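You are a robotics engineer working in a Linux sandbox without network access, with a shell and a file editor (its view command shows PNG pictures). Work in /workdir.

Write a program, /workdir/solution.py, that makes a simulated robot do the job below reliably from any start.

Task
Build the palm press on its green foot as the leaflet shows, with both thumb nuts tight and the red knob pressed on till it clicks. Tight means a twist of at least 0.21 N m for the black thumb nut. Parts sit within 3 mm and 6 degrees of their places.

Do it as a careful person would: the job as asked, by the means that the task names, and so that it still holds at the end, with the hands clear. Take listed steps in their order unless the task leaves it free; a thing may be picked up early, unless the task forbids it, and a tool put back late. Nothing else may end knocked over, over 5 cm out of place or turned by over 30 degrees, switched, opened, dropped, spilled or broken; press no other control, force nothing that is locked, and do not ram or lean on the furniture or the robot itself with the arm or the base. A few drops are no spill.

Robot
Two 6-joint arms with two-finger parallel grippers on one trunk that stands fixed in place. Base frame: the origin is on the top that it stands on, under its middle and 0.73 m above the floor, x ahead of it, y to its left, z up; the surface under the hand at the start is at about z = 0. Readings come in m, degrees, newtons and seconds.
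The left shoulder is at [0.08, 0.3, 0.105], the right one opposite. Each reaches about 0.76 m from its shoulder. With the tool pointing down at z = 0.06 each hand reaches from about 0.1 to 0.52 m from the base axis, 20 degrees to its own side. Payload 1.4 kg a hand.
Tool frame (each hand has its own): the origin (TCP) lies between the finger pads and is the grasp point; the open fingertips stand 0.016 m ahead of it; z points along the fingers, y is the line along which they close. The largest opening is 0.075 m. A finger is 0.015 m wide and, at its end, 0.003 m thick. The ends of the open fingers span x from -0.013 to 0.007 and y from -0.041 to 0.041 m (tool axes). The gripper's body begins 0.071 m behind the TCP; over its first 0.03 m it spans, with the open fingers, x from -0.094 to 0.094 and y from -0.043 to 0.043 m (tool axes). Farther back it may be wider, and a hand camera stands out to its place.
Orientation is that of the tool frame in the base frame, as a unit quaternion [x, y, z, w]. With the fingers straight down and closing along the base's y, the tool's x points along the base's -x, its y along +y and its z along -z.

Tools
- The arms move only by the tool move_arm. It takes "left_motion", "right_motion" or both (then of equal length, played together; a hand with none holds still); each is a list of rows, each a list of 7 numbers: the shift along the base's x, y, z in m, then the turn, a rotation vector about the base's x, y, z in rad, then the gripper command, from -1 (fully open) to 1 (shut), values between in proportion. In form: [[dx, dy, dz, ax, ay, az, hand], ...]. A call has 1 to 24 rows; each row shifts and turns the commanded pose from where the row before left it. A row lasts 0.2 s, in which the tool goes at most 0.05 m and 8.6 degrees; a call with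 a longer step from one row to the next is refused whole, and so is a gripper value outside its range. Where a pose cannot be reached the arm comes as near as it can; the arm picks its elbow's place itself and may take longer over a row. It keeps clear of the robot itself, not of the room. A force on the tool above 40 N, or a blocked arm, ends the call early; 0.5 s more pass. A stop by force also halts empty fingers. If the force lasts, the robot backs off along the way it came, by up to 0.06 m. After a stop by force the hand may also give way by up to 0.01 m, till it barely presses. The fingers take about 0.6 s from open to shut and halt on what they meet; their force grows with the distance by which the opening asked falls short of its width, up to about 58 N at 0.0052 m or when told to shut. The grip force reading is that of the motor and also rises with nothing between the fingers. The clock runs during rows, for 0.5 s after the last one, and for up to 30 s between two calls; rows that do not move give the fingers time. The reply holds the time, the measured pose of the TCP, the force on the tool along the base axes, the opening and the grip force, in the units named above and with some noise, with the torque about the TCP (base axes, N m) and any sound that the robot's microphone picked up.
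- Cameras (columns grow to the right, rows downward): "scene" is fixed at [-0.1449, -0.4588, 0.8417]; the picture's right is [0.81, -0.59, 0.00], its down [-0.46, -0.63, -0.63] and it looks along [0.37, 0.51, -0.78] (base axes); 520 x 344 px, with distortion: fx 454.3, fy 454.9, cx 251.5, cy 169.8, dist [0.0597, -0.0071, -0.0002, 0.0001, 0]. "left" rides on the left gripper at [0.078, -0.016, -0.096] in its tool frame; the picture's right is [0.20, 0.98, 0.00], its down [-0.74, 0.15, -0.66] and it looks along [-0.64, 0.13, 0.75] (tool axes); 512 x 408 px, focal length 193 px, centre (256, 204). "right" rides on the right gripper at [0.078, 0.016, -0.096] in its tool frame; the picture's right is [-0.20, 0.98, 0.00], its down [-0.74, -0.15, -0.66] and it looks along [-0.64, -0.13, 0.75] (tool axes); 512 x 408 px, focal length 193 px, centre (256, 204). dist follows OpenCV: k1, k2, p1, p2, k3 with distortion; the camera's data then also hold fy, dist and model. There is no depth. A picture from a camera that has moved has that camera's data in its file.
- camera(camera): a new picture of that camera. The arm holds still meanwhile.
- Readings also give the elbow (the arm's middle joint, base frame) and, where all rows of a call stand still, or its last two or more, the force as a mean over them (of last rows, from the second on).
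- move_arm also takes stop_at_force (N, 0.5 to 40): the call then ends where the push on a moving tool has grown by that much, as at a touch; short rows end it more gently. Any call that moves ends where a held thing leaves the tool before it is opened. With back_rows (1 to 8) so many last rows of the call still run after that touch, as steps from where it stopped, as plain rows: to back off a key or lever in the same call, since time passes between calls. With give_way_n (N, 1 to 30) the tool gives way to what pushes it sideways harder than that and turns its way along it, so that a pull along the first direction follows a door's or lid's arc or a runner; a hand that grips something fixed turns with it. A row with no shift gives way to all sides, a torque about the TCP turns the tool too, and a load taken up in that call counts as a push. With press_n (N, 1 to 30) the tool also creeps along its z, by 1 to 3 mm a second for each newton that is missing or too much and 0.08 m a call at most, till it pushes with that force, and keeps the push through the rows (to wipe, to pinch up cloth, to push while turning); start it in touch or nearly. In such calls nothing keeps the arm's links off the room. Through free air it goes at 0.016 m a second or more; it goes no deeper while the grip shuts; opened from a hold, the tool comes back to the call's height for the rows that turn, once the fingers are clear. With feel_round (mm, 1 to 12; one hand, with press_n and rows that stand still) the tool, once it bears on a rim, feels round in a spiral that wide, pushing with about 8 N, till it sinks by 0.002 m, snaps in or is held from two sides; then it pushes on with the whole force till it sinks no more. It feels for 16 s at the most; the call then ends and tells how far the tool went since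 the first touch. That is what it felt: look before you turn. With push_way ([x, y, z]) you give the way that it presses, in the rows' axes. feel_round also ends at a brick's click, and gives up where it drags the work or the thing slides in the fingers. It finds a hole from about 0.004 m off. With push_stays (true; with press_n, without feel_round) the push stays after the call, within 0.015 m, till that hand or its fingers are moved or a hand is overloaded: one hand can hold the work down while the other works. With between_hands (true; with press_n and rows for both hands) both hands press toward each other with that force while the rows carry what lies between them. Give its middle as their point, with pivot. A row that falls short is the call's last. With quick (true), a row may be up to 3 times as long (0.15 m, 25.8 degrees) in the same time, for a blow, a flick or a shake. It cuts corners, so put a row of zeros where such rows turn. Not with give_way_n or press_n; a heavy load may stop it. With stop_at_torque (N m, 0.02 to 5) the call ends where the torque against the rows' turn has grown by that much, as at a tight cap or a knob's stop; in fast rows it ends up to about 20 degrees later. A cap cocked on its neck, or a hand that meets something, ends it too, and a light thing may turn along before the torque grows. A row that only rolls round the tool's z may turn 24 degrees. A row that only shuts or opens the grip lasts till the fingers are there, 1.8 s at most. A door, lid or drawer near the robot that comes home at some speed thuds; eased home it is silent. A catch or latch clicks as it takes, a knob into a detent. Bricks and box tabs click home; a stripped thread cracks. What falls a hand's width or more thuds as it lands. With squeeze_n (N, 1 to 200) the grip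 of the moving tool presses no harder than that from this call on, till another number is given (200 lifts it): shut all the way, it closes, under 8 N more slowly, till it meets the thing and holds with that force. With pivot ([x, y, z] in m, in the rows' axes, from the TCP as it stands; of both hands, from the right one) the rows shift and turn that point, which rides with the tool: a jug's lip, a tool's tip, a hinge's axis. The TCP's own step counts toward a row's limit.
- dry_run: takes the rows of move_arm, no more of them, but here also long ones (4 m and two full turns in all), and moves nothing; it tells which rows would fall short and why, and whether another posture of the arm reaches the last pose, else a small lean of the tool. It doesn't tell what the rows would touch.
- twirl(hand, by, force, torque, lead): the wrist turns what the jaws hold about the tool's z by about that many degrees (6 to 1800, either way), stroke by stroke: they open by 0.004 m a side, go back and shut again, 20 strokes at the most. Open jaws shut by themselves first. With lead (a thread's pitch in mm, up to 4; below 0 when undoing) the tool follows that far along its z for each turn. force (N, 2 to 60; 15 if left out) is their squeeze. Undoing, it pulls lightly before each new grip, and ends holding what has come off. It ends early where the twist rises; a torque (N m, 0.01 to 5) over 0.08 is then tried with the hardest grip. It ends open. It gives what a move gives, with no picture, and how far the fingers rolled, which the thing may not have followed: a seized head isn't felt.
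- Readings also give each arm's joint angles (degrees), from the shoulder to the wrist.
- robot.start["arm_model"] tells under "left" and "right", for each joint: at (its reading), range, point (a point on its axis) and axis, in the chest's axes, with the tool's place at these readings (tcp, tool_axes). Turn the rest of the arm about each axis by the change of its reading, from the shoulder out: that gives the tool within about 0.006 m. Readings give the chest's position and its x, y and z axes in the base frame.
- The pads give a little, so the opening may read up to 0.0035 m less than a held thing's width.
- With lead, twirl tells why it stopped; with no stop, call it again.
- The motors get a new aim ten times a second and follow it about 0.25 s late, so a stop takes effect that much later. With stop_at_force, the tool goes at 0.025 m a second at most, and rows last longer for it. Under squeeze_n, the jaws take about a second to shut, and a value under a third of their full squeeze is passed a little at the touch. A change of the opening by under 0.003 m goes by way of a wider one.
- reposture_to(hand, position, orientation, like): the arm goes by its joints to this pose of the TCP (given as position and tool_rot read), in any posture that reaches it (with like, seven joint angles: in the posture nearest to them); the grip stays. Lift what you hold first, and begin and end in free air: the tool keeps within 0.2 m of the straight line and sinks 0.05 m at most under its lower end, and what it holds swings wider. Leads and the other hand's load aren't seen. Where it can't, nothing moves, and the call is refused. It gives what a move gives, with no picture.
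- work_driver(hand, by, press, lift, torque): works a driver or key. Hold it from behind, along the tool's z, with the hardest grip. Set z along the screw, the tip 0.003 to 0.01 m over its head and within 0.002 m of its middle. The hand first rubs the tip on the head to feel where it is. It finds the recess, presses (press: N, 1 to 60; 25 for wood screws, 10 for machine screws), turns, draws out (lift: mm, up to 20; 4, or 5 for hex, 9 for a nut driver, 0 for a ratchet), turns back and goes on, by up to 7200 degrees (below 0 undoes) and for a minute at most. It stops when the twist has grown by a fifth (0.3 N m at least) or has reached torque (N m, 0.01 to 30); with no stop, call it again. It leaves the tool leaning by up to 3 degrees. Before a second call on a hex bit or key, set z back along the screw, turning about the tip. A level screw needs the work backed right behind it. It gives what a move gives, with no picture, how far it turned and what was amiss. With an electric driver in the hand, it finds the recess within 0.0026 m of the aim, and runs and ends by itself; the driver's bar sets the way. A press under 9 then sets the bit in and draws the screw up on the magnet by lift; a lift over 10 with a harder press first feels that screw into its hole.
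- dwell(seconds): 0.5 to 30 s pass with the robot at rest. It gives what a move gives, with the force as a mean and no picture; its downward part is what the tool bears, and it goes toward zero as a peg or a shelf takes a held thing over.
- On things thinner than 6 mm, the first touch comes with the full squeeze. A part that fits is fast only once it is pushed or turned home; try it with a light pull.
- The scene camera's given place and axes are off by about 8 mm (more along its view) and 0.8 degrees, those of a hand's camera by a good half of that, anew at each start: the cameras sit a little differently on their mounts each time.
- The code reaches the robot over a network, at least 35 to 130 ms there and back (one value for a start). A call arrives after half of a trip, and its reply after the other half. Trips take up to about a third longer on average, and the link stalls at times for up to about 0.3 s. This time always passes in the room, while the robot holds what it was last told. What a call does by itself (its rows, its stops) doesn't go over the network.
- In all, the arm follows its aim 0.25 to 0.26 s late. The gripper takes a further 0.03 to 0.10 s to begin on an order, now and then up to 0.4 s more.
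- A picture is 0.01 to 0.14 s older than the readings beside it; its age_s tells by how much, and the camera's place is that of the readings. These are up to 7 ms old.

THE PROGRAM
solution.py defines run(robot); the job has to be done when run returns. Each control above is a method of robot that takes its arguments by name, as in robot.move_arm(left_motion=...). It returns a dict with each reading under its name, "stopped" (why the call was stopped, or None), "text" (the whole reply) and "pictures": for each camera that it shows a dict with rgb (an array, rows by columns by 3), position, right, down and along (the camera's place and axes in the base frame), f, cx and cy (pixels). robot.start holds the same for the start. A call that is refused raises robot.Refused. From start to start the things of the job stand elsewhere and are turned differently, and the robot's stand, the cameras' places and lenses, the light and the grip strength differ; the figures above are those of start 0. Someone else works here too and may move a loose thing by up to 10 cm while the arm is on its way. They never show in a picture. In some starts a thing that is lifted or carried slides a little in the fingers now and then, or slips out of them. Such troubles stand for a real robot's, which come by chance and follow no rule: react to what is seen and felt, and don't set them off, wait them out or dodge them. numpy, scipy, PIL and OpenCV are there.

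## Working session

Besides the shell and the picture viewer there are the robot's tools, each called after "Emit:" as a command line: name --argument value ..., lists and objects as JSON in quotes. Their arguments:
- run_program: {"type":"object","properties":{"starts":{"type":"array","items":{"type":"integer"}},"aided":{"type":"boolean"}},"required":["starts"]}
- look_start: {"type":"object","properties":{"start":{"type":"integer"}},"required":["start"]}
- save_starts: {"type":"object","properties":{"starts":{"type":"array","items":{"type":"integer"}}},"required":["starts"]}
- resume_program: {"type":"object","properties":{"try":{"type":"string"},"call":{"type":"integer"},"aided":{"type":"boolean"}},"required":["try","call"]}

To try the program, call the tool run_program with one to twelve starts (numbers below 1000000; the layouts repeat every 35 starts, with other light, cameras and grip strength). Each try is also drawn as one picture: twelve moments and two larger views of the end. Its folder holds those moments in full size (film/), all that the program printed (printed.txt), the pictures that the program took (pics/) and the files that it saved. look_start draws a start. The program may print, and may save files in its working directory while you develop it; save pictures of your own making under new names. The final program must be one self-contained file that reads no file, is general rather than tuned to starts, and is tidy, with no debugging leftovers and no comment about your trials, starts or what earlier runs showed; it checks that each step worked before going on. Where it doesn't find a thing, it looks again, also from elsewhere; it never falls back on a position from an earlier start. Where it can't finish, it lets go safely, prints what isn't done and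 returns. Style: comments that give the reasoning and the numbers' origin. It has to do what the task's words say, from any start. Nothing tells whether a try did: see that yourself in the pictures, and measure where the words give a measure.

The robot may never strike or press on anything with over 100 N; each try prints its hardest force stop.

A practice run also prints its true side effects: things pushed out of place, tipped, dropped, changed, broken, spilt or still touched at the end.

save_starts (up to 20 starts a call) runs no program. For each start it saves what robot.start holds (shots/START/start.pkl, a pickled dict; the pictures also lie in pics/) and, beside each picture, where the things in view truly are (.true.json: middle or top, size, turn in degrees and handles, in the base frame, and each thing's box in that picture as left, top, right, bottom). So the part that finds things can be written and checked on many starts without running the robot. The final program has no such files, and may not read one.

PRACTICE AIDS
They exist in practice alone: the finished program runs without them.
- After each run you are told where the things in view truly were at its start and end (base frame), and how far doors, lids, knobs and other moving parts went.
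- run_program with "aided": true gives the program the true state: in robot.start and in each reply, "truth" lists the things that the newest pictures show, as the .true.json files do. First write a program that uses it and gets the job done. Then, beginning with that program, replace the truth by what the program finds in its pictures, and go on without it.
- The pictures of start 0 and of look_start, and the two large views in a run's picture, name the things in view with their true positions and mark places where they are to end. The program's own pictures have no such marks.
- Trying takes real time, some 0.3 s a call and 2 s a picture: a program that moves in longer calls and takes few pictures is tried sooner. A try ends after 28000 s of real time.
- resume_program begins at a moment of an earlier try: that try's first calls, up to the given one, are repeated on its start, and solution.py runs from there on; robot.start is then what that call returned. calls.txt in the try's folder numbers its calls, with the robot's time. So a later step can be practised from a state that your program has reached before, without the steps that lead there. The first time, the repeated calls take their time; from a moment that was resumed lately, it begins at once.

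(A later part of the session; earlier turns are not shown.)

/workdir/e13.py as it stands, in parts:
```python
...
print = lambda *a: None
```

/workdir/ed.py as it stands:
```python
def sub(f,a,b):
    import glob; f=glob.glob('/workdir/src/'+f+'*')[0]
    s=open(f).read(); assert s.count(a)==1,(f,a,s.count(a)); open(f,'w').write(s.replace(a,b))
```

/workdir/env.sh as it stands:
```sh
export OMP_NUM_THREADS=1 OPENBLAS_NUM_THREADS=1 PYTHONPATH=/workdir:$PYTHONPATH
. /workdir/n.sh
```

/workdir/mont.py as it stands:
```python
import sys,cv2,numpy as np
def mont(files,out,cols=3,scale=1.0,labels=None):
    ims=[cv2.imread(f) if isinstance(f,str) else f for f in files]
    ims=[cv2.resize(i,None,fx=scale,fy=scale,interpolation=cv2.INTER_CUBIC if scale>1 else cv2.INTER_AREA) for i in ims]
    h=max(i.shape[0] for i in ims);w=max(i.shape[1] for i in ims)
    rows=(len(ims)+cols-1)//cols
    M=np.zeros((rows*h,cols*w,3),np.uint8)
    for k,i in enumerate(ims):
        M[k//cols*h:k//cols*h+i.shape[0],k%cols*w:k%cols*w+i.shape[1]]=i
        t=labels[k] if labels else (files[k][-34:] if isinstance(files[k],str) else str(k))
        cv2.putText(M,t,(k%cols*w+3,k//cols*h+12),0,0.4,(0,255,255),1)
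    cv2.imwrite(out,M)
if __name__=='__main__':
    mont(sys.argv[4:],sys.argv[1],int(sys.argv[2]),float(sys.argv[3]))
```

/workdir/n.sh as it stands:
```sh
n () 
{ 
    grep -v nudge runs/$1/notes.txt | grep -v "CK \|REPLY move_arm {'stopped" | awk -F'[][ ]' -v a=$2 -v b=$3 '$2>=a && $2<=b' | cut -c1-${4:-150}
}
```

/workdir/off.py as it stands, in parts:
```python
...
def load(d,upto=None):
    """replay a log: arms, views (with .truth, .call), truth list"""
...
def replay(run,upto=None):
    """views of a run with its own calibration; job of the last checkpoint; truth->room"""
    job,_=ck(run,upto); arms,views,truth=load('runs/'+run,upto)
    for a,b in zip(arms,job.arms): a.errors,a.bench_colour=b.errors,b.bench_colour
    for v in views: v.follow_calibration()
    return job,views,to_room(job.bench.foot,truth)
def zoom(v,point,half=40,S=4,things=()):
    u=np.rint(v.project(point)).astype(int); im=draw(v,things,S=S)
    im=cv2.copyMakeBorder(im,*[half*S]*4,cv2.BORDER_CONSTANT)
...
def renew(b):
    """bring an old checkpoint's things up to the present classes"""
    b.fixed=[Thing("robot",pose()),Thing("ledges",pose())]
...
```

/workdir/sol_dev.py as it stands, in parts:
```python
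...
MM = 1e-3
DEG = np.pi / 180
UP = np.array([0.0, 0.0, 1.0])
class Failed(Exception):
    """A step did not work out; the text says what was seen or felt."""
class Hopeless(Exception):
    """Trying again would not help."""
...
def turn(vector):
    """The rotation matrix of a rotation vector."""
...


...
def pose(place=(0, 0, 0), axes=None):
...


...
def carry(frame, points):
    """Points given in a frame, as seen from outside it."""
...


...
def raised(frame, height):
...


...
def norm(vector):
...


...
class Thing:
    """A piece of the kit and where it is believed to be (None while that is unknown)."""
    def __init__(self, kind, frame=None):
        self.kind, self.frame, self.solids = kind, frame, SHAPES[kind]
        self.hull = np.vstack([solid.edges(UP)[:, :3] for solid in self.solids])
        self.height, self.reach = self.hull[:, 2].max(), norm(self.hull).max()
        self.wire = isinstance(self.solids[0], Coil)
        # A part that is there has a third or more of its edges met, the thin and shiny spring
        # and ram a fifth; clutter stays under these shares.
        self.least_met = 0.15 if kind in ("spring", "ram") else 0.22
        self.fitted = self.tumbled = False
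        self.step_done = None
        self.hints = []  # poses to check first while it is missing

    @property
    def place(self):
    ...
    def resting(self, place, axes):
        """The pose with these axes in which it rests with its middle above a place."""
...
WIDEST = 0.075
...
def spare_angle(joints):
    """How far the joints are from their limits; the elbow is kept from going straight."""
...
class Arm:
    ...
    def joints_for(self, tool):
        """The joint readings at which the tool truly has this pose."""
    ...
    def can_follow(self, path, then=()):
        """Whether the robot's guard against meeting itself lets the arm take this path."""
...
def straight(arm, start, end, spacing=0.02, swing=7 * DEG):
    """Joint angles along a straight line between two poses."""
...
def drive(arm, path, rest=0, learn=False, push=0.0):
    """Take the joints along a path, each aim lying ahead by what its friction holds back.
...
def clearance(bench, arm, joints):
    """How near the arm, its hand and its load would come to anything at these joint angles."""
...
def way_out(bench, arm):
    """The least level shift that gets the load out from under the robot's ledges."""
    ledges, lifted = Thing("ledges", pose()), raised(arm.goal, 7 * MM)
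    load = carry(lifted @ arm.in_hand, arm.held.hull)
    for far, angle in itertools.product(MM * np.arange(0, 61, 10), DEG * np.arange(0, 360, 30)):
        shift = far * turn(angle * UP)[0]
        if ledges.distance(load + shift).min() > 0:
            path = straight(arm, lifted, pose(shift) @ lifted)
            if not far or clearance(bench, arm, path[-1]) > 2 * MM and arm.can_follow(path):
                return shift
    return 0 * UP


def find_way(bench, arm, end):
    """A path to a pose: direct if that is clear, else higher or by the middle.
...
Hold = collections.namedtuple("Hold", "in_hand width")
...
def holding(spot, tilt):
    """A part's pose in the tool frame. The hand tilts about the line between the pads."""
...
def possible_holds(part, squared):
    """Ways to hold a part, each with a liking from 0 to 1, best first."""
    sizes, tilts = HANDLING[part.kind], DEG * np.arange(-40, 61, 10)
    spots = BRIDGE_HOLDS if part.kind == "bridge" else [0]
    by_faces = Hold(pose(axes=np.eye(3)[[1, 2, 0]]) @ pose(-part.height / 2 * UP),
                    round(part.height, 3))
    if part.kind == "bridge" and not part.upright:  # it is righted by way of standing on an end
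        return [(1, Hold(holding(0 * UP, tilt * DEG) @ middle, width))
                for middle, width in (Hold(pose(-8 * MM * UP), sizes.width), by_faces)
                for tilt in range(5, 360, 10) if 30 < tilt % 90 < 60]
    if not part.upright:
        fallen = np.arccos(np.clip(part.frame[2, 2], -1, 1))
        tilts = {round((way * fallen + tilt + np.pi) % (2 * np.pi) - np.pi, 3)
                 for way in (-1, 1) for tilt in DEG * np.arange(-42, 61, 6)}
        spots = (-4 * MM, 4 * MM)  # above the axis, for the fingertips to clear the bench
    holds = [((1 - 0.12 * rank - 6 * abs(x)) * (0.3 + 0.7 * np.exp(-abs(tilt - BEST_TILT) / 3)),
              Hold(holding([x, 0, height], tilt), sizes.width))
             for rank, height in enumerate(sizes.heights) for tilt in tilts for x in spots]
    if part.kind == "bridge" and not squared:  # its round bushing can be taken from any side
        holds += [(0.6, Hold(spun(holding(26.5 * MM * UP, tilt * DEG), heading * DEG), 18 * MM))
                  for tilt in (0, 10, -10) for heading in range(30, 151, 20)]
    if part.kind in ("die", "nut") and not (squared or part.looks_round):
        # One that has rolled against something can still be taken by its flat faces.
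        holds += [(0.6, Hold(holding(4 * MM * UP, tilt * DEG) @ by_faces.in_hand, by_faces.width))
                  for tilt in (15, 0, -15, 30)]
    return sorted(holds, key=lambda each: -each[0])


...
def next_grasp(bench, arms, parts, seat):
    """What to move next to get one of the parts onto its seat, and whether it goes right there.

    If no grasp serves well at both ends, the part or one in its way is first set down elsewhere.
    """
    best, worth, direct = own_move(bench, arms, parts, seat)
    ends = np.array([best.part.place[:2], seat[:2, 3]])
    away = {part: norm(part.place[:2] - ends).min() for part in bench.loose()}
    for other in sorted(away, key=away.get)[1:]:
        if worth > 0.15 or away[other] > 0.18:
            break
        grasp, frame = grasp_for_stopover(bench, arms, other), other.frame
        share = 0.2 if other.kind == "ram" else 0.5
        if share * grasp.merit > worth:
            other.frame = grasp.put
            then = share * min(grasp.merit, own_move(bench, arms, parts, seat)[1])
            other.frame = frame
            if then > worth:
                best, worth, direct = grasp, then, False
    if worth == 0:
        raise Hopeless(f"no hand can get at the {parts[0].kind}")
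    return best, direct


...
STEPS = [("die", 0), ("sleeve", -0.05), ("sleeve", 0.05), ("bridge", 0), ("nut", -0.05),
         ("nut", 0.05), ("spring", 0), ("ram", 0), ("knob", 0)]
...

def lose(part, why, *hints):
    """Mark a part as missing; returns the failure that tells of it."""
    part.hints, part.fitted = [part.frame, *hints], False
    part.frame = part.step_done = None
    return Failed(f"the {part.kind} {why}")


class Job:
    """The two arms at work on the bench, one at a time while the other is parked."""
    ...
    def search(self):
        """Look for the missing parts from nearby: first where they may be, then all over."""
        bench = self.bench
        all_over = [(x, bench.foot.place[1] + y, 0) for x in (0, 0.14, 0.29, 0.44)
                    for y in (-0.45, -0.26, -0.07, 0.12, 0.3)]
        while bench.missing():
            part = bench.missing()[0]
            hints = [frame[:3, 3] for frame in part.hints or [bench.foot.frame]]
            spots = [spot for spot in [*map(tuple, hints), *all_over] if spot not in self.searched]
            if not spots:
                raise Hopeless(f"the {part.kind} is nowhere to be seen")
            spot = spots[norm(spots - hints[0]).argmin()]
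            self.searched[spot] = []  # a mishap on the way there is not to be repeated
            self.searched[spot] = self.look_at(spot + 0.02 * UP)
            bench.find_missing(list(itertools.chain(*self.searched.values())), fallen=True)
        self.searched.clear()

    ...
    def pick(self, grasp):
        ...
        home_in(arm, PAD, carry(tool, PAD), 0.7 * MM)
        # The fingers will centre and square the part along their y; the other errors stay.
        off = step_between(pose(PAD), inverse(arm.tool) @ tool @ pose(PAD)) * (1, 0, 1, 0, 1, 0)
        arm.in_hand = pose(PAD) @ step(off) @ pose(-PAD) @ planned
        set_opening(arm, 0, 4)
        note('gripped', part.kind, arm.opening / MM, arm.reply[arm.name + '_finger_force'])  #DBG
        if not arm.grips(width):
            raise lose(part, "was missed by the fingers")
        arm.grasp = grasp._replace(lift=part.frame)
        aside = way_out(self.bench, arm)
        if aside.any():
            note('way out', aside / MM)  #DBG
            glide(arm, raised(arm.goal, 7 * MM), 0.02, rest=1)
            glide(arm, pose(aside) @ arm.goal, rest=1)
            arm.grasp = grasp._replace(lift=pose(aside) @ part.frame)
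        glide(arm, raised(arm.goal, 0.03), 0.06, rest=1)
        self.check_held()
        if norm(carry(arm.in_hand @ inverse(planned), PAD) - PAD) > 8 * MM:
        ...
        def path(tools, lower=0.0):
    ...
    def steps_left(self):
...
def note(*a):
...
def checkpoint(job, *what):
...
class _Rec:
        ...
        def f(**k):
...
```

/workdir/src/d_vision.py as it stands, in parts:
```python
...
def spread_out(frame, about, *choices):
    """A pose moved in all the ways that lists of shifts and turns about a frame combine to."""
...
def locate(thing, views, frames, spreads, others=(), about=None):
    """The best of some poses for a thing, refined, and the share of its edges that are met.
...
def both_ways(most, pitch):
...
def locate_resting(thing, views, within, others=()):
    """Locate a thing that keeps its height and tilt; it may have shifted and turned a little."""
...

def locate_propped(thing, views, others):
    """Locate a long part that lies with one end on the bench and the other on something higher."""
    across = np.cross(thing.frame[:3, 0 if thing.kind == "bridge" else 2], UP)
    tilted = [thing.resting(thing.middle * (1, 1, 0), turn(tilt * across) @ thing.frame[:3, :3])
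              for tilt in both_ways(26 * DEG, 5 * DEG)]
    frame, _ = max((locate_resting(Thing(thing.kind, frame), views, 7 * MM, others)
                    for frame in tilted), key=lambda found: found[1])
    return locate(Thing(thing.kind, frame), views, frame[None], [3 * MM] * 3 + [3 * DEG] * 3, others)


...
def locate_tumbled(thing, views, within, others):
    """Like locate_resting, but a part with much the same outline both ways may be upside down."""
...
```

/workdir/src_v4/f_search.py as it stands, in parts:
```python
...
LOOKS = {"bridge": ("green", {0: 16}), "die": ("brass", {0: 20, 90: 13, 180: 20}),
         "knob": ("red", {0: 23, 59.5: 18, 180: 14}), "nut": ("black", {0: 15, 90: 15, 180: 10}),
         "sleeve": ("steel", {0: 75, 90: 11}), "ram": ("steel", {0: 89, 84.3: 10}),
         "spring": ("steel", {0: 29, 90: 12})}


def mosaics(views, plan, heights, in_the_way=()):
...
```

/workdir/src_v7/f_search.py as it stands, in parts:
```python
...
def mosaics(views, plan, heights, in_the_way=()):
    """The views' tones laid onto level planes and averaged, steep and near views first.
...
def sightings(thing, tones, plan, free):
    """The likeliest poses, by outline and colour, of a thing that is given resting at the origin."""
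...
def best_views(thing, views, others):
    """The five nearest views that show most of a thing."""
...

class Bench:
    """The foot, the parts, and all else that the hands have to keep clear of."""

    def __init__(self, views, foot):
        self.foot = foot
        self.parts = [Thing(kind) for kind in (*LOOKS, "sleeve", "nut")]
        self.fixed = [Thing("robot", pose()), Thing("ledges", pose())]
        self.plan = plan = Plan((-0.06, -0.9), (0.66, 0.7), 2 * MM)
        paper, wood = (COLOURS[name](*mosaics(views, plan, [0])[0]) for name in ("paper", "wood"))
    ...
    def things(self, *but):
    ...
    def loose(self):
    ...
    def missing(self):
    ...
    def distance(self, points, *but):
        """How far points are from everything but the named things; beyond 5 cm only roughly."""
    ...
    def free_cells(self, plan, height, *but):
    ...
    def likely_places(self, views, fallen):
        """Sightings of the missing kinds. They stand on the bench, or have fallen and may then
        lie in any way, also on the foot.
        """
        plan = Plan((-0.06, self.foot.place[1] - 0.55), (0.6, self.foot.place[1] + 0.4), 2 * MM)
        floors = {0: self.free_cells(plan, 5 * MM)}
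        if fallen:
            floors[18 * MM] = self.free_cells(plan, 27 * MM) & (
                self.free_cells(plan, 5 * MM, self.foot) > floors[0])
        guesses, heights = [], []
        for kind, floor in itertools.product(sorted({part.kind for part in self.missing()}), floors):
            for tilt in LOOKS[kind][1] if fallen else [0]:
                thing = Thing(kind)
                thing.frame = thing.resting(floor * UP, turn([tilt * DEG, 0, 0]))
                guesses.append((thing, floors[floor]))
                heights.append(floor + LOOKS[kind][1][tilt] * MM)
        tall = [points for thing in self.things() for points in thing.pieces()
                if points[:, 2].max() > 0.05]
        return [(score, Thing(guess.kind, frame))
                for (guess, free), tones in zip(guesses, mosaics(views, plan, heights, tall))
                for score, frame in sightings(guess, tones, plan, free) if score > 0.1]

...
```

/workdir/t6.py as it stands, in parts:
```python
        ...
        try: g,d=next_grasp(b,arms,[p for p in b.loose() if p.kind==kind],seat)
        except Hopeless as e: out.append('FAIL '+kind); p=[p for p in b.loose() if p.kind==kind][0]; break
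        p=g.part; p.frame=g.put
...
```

View /workdir/tmp/a.png

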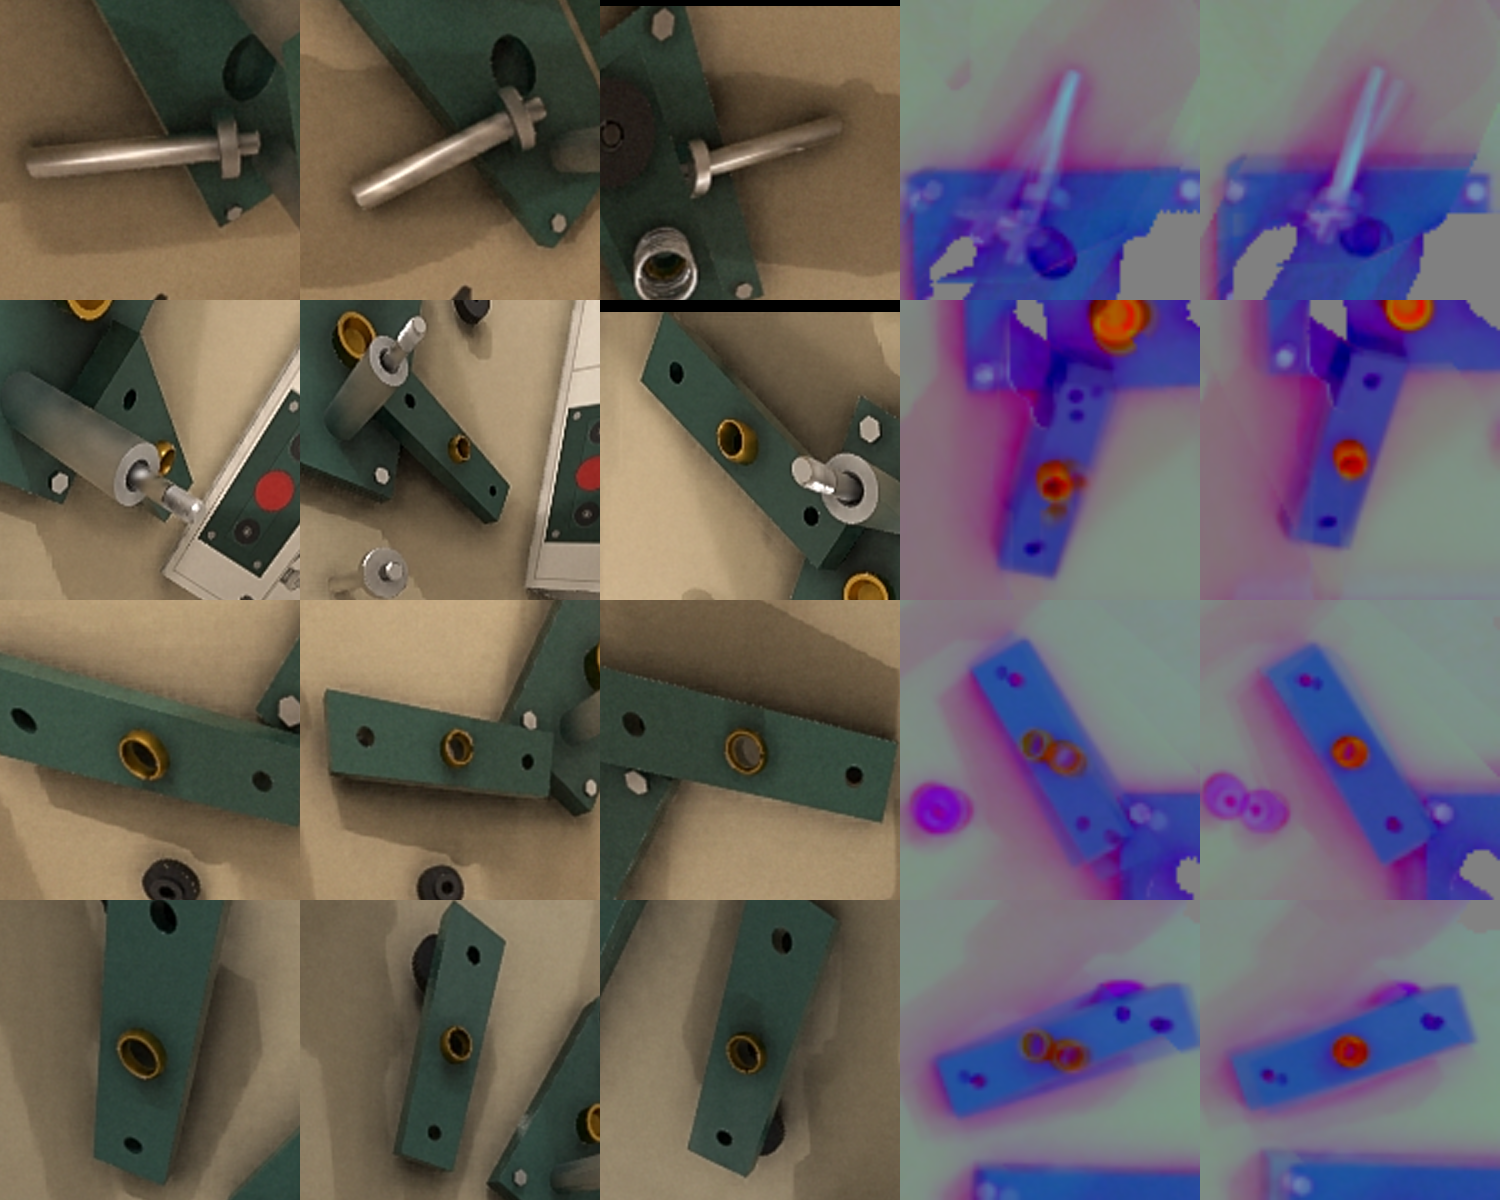

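```bash
cd /workdir && . ./env.sh && python3 - <<'EOF'
import glob,cv2,numpy as np
fs=[f for f in sorted(glob.glob('runs/036_start126/dbg/*bridge.png')) if 278<int(f.split('/')[-1][:3])][:18]
ims=[cv2.putText(cv2.resize(cv2.imread(f),(220,220)),f.split('/')[-1][:3],(5,20),0,.6,(255,255,255)) for f in fs]; ims+=[ims[0]*0]*(-len(ims)%6)
cv2.imwrite('tmp/a.png',np.vstack([np.hstack(ims[i:i+6]) for i in range(0,len(ims),6)]))
EOF
n 036_start126 278 340 120 | grep -v travel | head -30
```

```text
[278 419s] sighted bridge [ 0.165 -0.087  0.012] -1.000 0.313 0.374
[278 419s] grasp bridge 0.828 left [ 0.  0. 16.] -20.000 True
[280 454s] REPLY move_arm {'head pan, tilt': [-11.4, 56.1]}
[281 456s] REPLY move_arm {'head pan, tilt': [-11.4, 56.1]}
[284 457s] REPLY move_arm {'head pan, tilt': [-11.4, 56.1]}
[286 462s] REPLY move_arm {'head pan, tilt': [-11.4, 56.1]}
[287 462s] measure bridge [-2.4 -2.7  0.1] 0.242 [([0.164, -0.083, 0.022], 8)]
[288 464s] REPLY move_arm {'head pan, tilt': [-11.4, 56.1]}
[289 466s] REPLY move_arm {'head pan, tilt': [-11.4, 56.1]}
[290 467s] REPLY move_arm {'head pan, tilt': [-11.4, 56.1]}
[290 467s] homed 1 [ 0.466 -0.384  1.506]
[291 468s] REPLY move_arm {'head pan, tilt': [-11.4, 56.1]}
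[291 468s] gripped bridge 35.900 50.200
[292 470s] REPLY move_arm {'head pan, tilt': [-11.4, 56.1]}
[293 470s] held bridge [ 3.5  0.2  2.5 -0.   3.1 -0.1] 0.226 [([0.163, -0.081, 0.049], 8)]
[295 474s] REPLY move_arm {'head pan, tilt': [-11.4, 56.1]}
[296 474s] held bridge [-0.3  0.2  3.  -0.1  3.6  0.1] 0.265 [([0.279, -0.033, 0.153], 6)]
[297 476s] REPLY move_arm {'head pan, tilt': [-11.4, 56.1]}
[298 476s] held bridge [-5.6 -0.1  2.  -0.2  0.8 -0.2] 0.410 [([0.279, -0.033, 0.14], 3)]
[298 476s] receiver [-0.156 -0.083 -0.174]
[299 478s] REPLY move_arm {'head pan, tilt': [-11.4, 56.1]}
[300 479s] REPLY move_arm {'head pan, tilt': [-11.4, 56.1]}
[301 480s] REPLY move_arm {'head pan, tilt': [-11.4, 56.1]}
[302 481s] REPLY move_arm {'head pan, tilt': [-11.4, 56.1]}
[303 482s] REPLY move_arm {'head pan, tilt': [-11.4, 56.1]}
[304 484s] REPLY move_arm {'head pan, tilt': [-11.4, 56.1]}
[305 485s] REPLY move_arm {'head pan, tilt': [-11.4, 56.1]}
[306 486s] REPLY move_arm {'head pan, tilt': [-11.4, 56.1]}
[307 487s] REPLY move_arm {'head pan, tilt': [-11.4, 56.1]}
[307 487s] homed 8 [ 0.121  0.059 -0.235]
```

View /workdir/tmp/a.png

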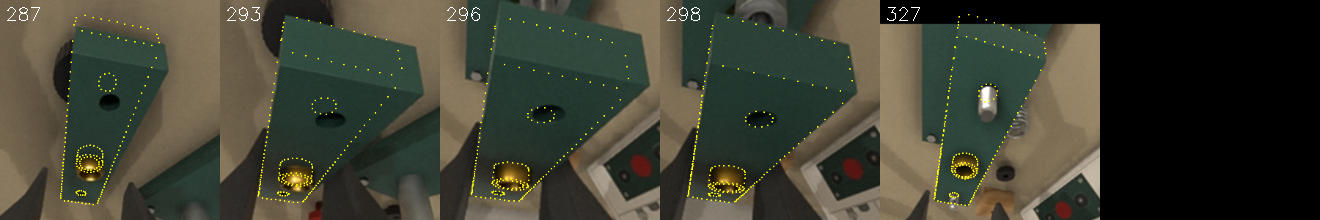

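```bash
cd /workdir && . ./env.sh && sed -i "s/grep -v \"CK /grep -v \"head pan\\\\|CK /" n.sh && python3 - <<'EOF'
from off import *
job,views,T=replay('036_start125'); ims=[]
for v in views:
    t=[t for t in v.truth or [] if 'bridge' in t['name']]
    if v.call>290 and t and t[0].get('tilt',0)>40: ims.append(cv2.putText(zoom(v,carry(T,t[0]['centre']),70,2),'%d %d'%(v.call,t[0]['tilt']),(5,20),0,.6,(255,255,255)))
ims=ims[:10]; ims+=[ims[0]*0]*(-len(ims)%5)
cv2.imwrite('tmp/a.png',np.vstack([np.hstack(ims[i:i+5]) for i in range(0,len(ims),5)]))
EOF
ls runs/036_start125/film | head -20
```

```text
00_0s.png
01_28s.png
02_49s.png
03_80s.png
04_105s.png
05_150s.png
06_190s.png
07_230s.png
08_299s.png
09_370s.png
10_435s.png
11_527s.png
```

View /workdir/tmp/a.png

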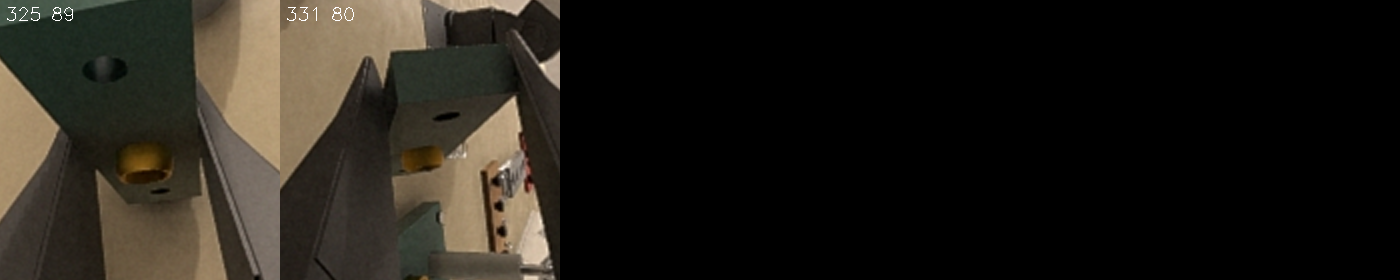

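```bash
cd /workdir && . ./env.sh && cat > /tmp/e.py <<'EOF'
from ed import sub
sub('d_','''    return locate(Thing(thing.kind, frame), views, frame[None], [3 * MM] * 3 + [3 * DEG] * 3, others)
''','''    shifts = both_ways(3 * MM, 1.4 * MM)
    rolls = both_ways(21 * DEG, 4 * DEG) if thing.kind == "bridge" else [0]
    frames = spread_out(frame, frame @ pose(16 * MM * UP), shifts, shifts, shifts, rolls, [0], [0])
    return locate(Thing(thing.kind, frame), views, frames, [3 * MM] * 3 + [3 * DEG] * 3, others)
''')
sub('d_','def locate_propped(thing, views, others):','def locate_propped(thing, views, within, others):')
sub('d_','''    frame, _ = max((locate_resting(Thing(thing.kind, frame), views, 7 * MM, others)''','''    frame, _ = max((locate_resting(Thing(thing.kind, frame), views, within, others)''')
sub('b_','''         "spring": ("steel", {0: 29, 90: 12})}
''','''         "spring": ("steel", {0: 29, 90: 12})}
LYING_LONG = [("bridge", 0), ("sleeve", 90), ("ram", 84.3)]  # one end may then be propped up
''')
sub('b_','''        self.hints = []  # poses to check first while it is missing
''','''        self.hints = []  # poses to check first while it is missing
        self.sighted_at = []  # where it seemed to be found since it was last gripped
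''')
sub('f_','''        """Sightings of the missing kinds. They stand on the bench, or have fallen and may then
        lie in any way, also on the foot.
        """''','''        """Sightings of the missing kinds, and how to locate each. They stand on the bench, or
        have fallen and may then lie in any way, also on the foot or half on it.
        """''')
sub('f_','''        floors = {0: self.free_cells(plan, 5 * MM)}
        if fallen:
            floors[18 * MM] = self.free_cells(plan, 27 * MM) & (
                self.free_cells(plan, 5 * MM, self.foot) > floors[0])
        guesses, heights = [], []
        for kind, floor in itertools.product(sorted({part.kind for part in self.missing()}), floors):
            for tilt in LOOKS[kind][1] if fallen else [0]:
                thing = Thing(kind)
                thing.frame = thing.resting(floor * UP, turn([tilt * DEG, 0, 0]))
                guesses.append((thing, floors[floor]))
                heights.append(floor + LOOKS[kind][1][tilt] * MM)
''','''        on_bench = self.free_cells(plan, 5 * MM)
        on_foot = self.free_cells(plan, 27 * MM) & (
            self.free_cells(plan, 5 * MM, self.foot) > on_bench)
        floors = [(0, on_bench, locate_resting), (18 * MM, on_foot, locate_resting),
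                  (10 * MM, on_bench | on_foot, locate_propped)]
        guesses, heights = [], []
        for kind in sorted({part.kind for part in self.missing()}):
            for tilt in LOOKS[kind][1] if fallen else [0]:
                count = 3 if (kind, tilt) in LYING_LONG else 2
                for floor, free, find in floors[:count if fallen else 1]:
                    thing = Thing(kind)
                    thing.frame = thing.resting(floor * UP, turn([tilt * DEG, 0, 0]))
                    guesses.append((thing, free, find))
                    heights.append(floor + LOOKS[kind][1][tilt] * MM)
''')
s=open('src/f_search.py').read(); i=s.index('        return [(score, Thing(guess.kind, frame))')
s=s[:i]+'''        return [(score, Thing(guess.kind, frame), find)
                for (guess, free, find), tones in zip(guesses, mosaics(views, plan, heights, tall))
                for score, frame in sightings(guess, tones, plan, free) if score > 0.1]

    def find_missing(self, views, fallen):
        """Give each missing part the best pose that the views bear out, or else a hint.

        Outline, colour and edges together give chance likenesses a score of up to 0.1 in three
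        views, and half of that in fifty. A place that has led to nothing before counts less.
        """
        least_score = 0.135 / max(len(views), 1) ** 0.25 if fallen else 0.062
        hinted = [(0.4, Thing(part.kind, frame), locate_resting)
                  for part in self.missing() for frame in part.hints]
        known, checked = self.things(), []
        for score, thing, find in hinted + self.likely_places(views, fallen):
            thing.frame, met = find(thing, best_views(thing, views, known), 7 * MM, known)
            in_vain = sum(norm(thing.middle - place) < 0.04 for part in self.missing()
                          for place in part.sighted_at if part.kind == thing.kind)
            checked.append((score * met * 0.7 ** in_vain, met, thing))
        for score, met, thing in sorted(checked, key=lambda each: -each[0]):
            part = next((part for part in self.missing() if part.kind == thing.kind), None)
            if part and all(norm((other.middle - thing.middle)[:2]) > 18 * MM
                            for other in self.loose()):
                if met > 0.9 * thing.least_met and score > least_score:
                    if fallen:
                        thing.frame, _ = locate_tumbled(thing, best_views(thing, views, known),
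                                                        7 * MM, known)
                        part.sighted_at.append(thing.middle)
                    part.frame, part.tumbled = thing.frame, fallen
                note('sighted' if part.frame is not None else 'hinted', part.kind, thing.middle, thing.frame[2, 2], met, score / (met + 1e-9), len(views)) if part.frame is not None or not part.hints else None  #DBG
                part.hints = part.hints or [thing.frame]


'''
open('src/f_search.py','w').write(s)
sub('h_','''    if worth == 0:
        raise Hopeless(f"no hand can get at the {parts[0].kind}")
''','''    if worth == 0:
        raise lose(best.part, "seems to be where no hand can get at it")
''')
sub('i_','''def lose(part, why, *hints):
    """Mark a part as missing; returns the failure that tells of it."""
    part.hints, part.fitted = [part.frame, *hints], False
    part.frame = part.step_done = None
    return Failed(f"the {part.kind} {why}")


''','')
sub('f_','''class Bench:''','''def lose(part, why, *hints):
    """Mark a part as missing; returns the failure that tells of it."""
    part.hints, part.fitted = [part.frame, *hints], False
    part.frame = part.step_done = None
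    return Failed(f"the {part.kind} {why}")


class Bench:''')
sub('i_','is nowhere to be seen")','is nowhere to be seen within reach")')
sub('i_','''        arm.grasp = grasp._replace(lift=part.frame)
''','''        arm.grasp, part.sighted_at = grasp._replace(lift=part.frame), []
''')
sub('h_','''    if part.kind in ("die", "nut") and not (squared or part.looks_round):''','''    if part.kind == "ram" and not (squared or part.upright):  # its collar may be out of reach
        holds += [(0.5, Hold(holding([1.3 * x, 0, height], tilt), 12 * MM))
                  for height in (60 * MM, 40 * MM, 20 * MM) for tilt in tilts for x in spots]
    if part.kind in ("die", "nut") and not (squared or part.looks_round):''')
sub('g_','''    """The least level shift that gets the load out from under the robot's ledges."""
    ledges, lifted = Thing("ledges", pose()), raised(arm.goal, 7 * MM)
''','''    """The least level shift that gets the load out from under the robot's ledges or the bridge."""
    roofs = [Thing("ledges", pose())] + [part for part in bench.parts
                                         if part.kind == "bridge" and part.fitted]
    lifted = raised(arm.goal, 7 * MM)
''')
sub('g_','if ledges.distance(load + shift).min() > 0:','if all(roof.distance(load + shift).min() > 2 * MM for roof in roofs):')
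EOF
python3 /tmp/e.py; python3 build.py x; cat t33.py; cat > t70.py <<'EOF'
from off import *
import os
N=[]; sol_dev.note=lambda *a:N.append(a)
for name in sys.argv[1:] or sorted(f[:-4] for f in os.listdir('tmp/E')):
    b,vs,kind,truth,T=pickle.load(open('tmp/E/%s.pkl'%name,'rb')); h=[p.hints for p in b.parts]; renew(b)
    for p,x in zip(b.parts,h): p.hints=x
    ps=[p for p in b.missing() if p.kind==kind]
    if not ps or not truth: continue
    p=ps[0]; t0=time.time()
    for n in (3,6,12,24,66):
        if n>2*len(vs)-1 and n>3: break
        b.find_missing(vs[:n],True)
        if p.frame is not None: break
    if p.frame is None: print(name,kind,'NOT FOUND',len(vs),flush=True); continue
    t=min(truth,key=lambda t:norm(carry(T,t['centre'])-p.middle)); e=norm(carry(T,t['centre'])-p.middle)/MM; dt=np.arccos(p.frame[2,2].clip(-1,1))/DEG
    if len(sys.argv)>1 or n>3 or e>(9 if kind=='spring' else 4) or abs(dt-t['tilt'])>3: print(name,kind,'n',n,'e %.0f tilt %.0f/%d'%(e,dt,t['tilt']),'%.2f*%.2f'%[x for x in N if x[1]==kind][-1][4:6],'%.0fs'%(time.time()-t0),flush=True)
EOF
python3 t70.py 036_130_715 032_70_235 036_125_289 036_126_259 032_75_290 032_73_270
```

```text
# Monte Carlo of planning for dropped parts
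from off import *
sol_dev.note=lambda *a:None
def show(g): return '%s%.0f%s%.0f'%(g.part.kind[:2],100*g.merit,g.arm.name[0].upper(),np.arccos(np.clip(g.put[2,2],-1,1))/DEG)
for seed in range(int(sys.argv[1]),int(sys.argv[2]),int(sys.argv[3]) if len(sys.argv)>3 else 1):
    rng=np.random.default_rng(seed); s=rng.integers(35); arms,b=pickle.load(open('tmp/B%d.pkl'%s,'rb')); renew(b)
    n=[0,1,2,4,5,6,7,8,0][seed%9]
    for kind,along in STEPS[:n+1]:
        seat=b.foot.frame@pose([along,0,HANDLING[kind].home]); p=[p for p in b.parts if p.kind==kind and not p.fitted][0]; p.frame=seat; p.fitted=True
    p.fitted=False; tilt=rng.choice(list(LOOKS[kind][1])[1:])
    while True:
        p.frame=p.resting([rng.uniform(.08,.45),b.foot.place[1]+rng.uniform(-.35,.25),0],turn(rng.uniform(0,7)*UP)@turn([tilt*DEG,0,0]))
        pts=lambda:np.c_[carry(p.frame,p.hull)[:,:2],np.full(len(p.hull),.012)]
        if b.distance(pts(),p).min()>.001: break
    rolled=''
    if tilt==90 and rng.random()<.6:
        f=p.frame; way=f[:3,0]*rng.choice([-1,1])
        for k in range(150):
            p.frame=pose(way*MM*k)@f
            if b.distance(pts(),p).min()<.001: rolled='rolled'; break
        else: p.frame=f
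    out=[]; t0=time.time(); at=(p.middle[:2]/MM).round()
    for i in range(6):
        try: g,d=next_grasp(b,arms,[p],seat)
        except Hopeless: out.append('FAIL'); break
        out.append(show(g)); g.part.frame=g.put if d else settled(g.part,g.put)
        if d: break
    else: out.append('LOOP')
    print(seed,s,kind,tilt,rolled,at,'%.0fs'%(time.time()-t0),' '.join(out),flush=True)
036_130_715 ram NOT FOUND 3
032_70_235 bridge n 3 e 1 tilt 9/9 0.52*0.24 38s
036_125_289 bridge n 3 e 1 tilt 12/11 0.48*0.39 46s
036_126_259 bridge n 3 e 1 tilt 8/8 0.52*0.38 47s
032_75_290 sleeve n 3 e 1 tilt 90/90 0.47*0.44 16s
032_73_270 bridge n 3 e 3 tilt 0/0 0.41*0.35 40s
```

```bash
cd /workdir && . ./env.sh && cat > /tmp/e.py <<'EOF'
from ed import sub
sub('f_','''for score, frame in sightings(guess, tones, plan, free) if score > 0.1]''','''for score, frame in sightings(guess, tones, plan, free) if score > least_score]''')
sub('f_','def likely_places(self, views, fallen):','def likely_places(self, views, fallen, least_score):')
sub('f_','''        for score, thing, find in hinted + self.likely_places(views, fallen):
''','''        # At best 0.6 of a part's edges are met.
        for score, thing, find in hinted + self.likely_places(views, fallen, least_score / 0.6):
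''')
EOF
python3 /tmp/e.py; sed -i 's/except Hopeless/except Failed/' t33.py; sed -i 's/except Hopeless as e/except Failed as e/' t6.py
cat > e14.py <<'EOF'

# practice: let the heavy parts fall anywhere along a carry; skip the screwing
_travel, _dropped, _rng = travel, collections.Counter(), [None]
def travel(bench, arm, end, **options):
    if _rng[0] is None: _rng[0] = np.random.default_rng(int(abs(arm.errors.sum()) * 1e9))
    part = arm.held
    if part and norm((end @ arm.in_hand)[:2, 3] - bench.foot.place[:2]) < .06 and _dropped[part.kind] < {'die': 1, 'sleeve': 1, 'bridge': 2, 'nut': 1, 'ram': 3}.get(part.kind, 0):
        _dropped[part.kind] += 1
        way = find_way(bench, arm, end)
        if way and _rng[0].random() < {'die': .4, 'sleeve': .3, 'nut': .4}.get(part.kind, 1):
            k = min(_rng[0].integers(3, max(4, len(way))), len(way) - 1)
            drive(arm, way[:k + 1]); rest = (way[k:] + way[-1:] * 3)[:3]
            if part.kind == 'bridge' and _dropped['bridge'] == 2 and _rng[0].random() < .5:
                for lean in (60, -60):
                    tool = arm.goal @ pose(axes=turn([lean * DEG, 0, 0])); path = straight(arm, arm.goal, tool)
                    if spare_angle(arm.joints_for(tool)) > 0 and min(clearance(bench, arm, j) for j in path) > .01 and arm.can_follow(path):
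                        drive(arm, path); rest = path[-1:] * 3; note('LEAN'); break
            arm.grip = 1 - 2 * (arm.grasp.hold.width + 4 * MM) / WIDEST
            note('FORCED DROP', part.kind, (arm.tool @ arm.in_hand)[:3, 3], k, len(way))
            drive(arm, rest)
            arm.grip = 1.0
            raise Failed('forced drop')
    _travel(bench, arm, end, **options)
Job.screw = lambda self, nut: None
_search = Job.search
def _capped(self):
    if _CLOCK[0] > 2600: raise SystemExit
    _search(self)
Job.search = _capped
_build = Job.build
def _keep_building(self):
    while True:
        try: return _build(self)
        except Hopeless as why:
            note('HOPELESS', why); checkpoint(self, 'hopeless')
            first = self.steps_left()[0]
            if first[0] not in ('die', 'nut'): raise
            STEPS.remove(first); self.searched.clear()
            self.bench.parts = [p for p in self.bench.parts if p.frame is not None]
Job.build = _keep_building
print = lambda *a: None
EOF
python3 build.py dev e14.py; python3 -c "import solution"; mkdir -p /tmp/reg && cp sol_dev.py off.py t70.py mont.py /tmp/reg/ && (PYTHONPATH=/tmp/reg nice python3 /tmp/reg/t70.py > tmp/t70.out 2>&1 &) ; df -h . | tail -1
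```

```text
/dev/vda        252G   31G   51G  38% /
```

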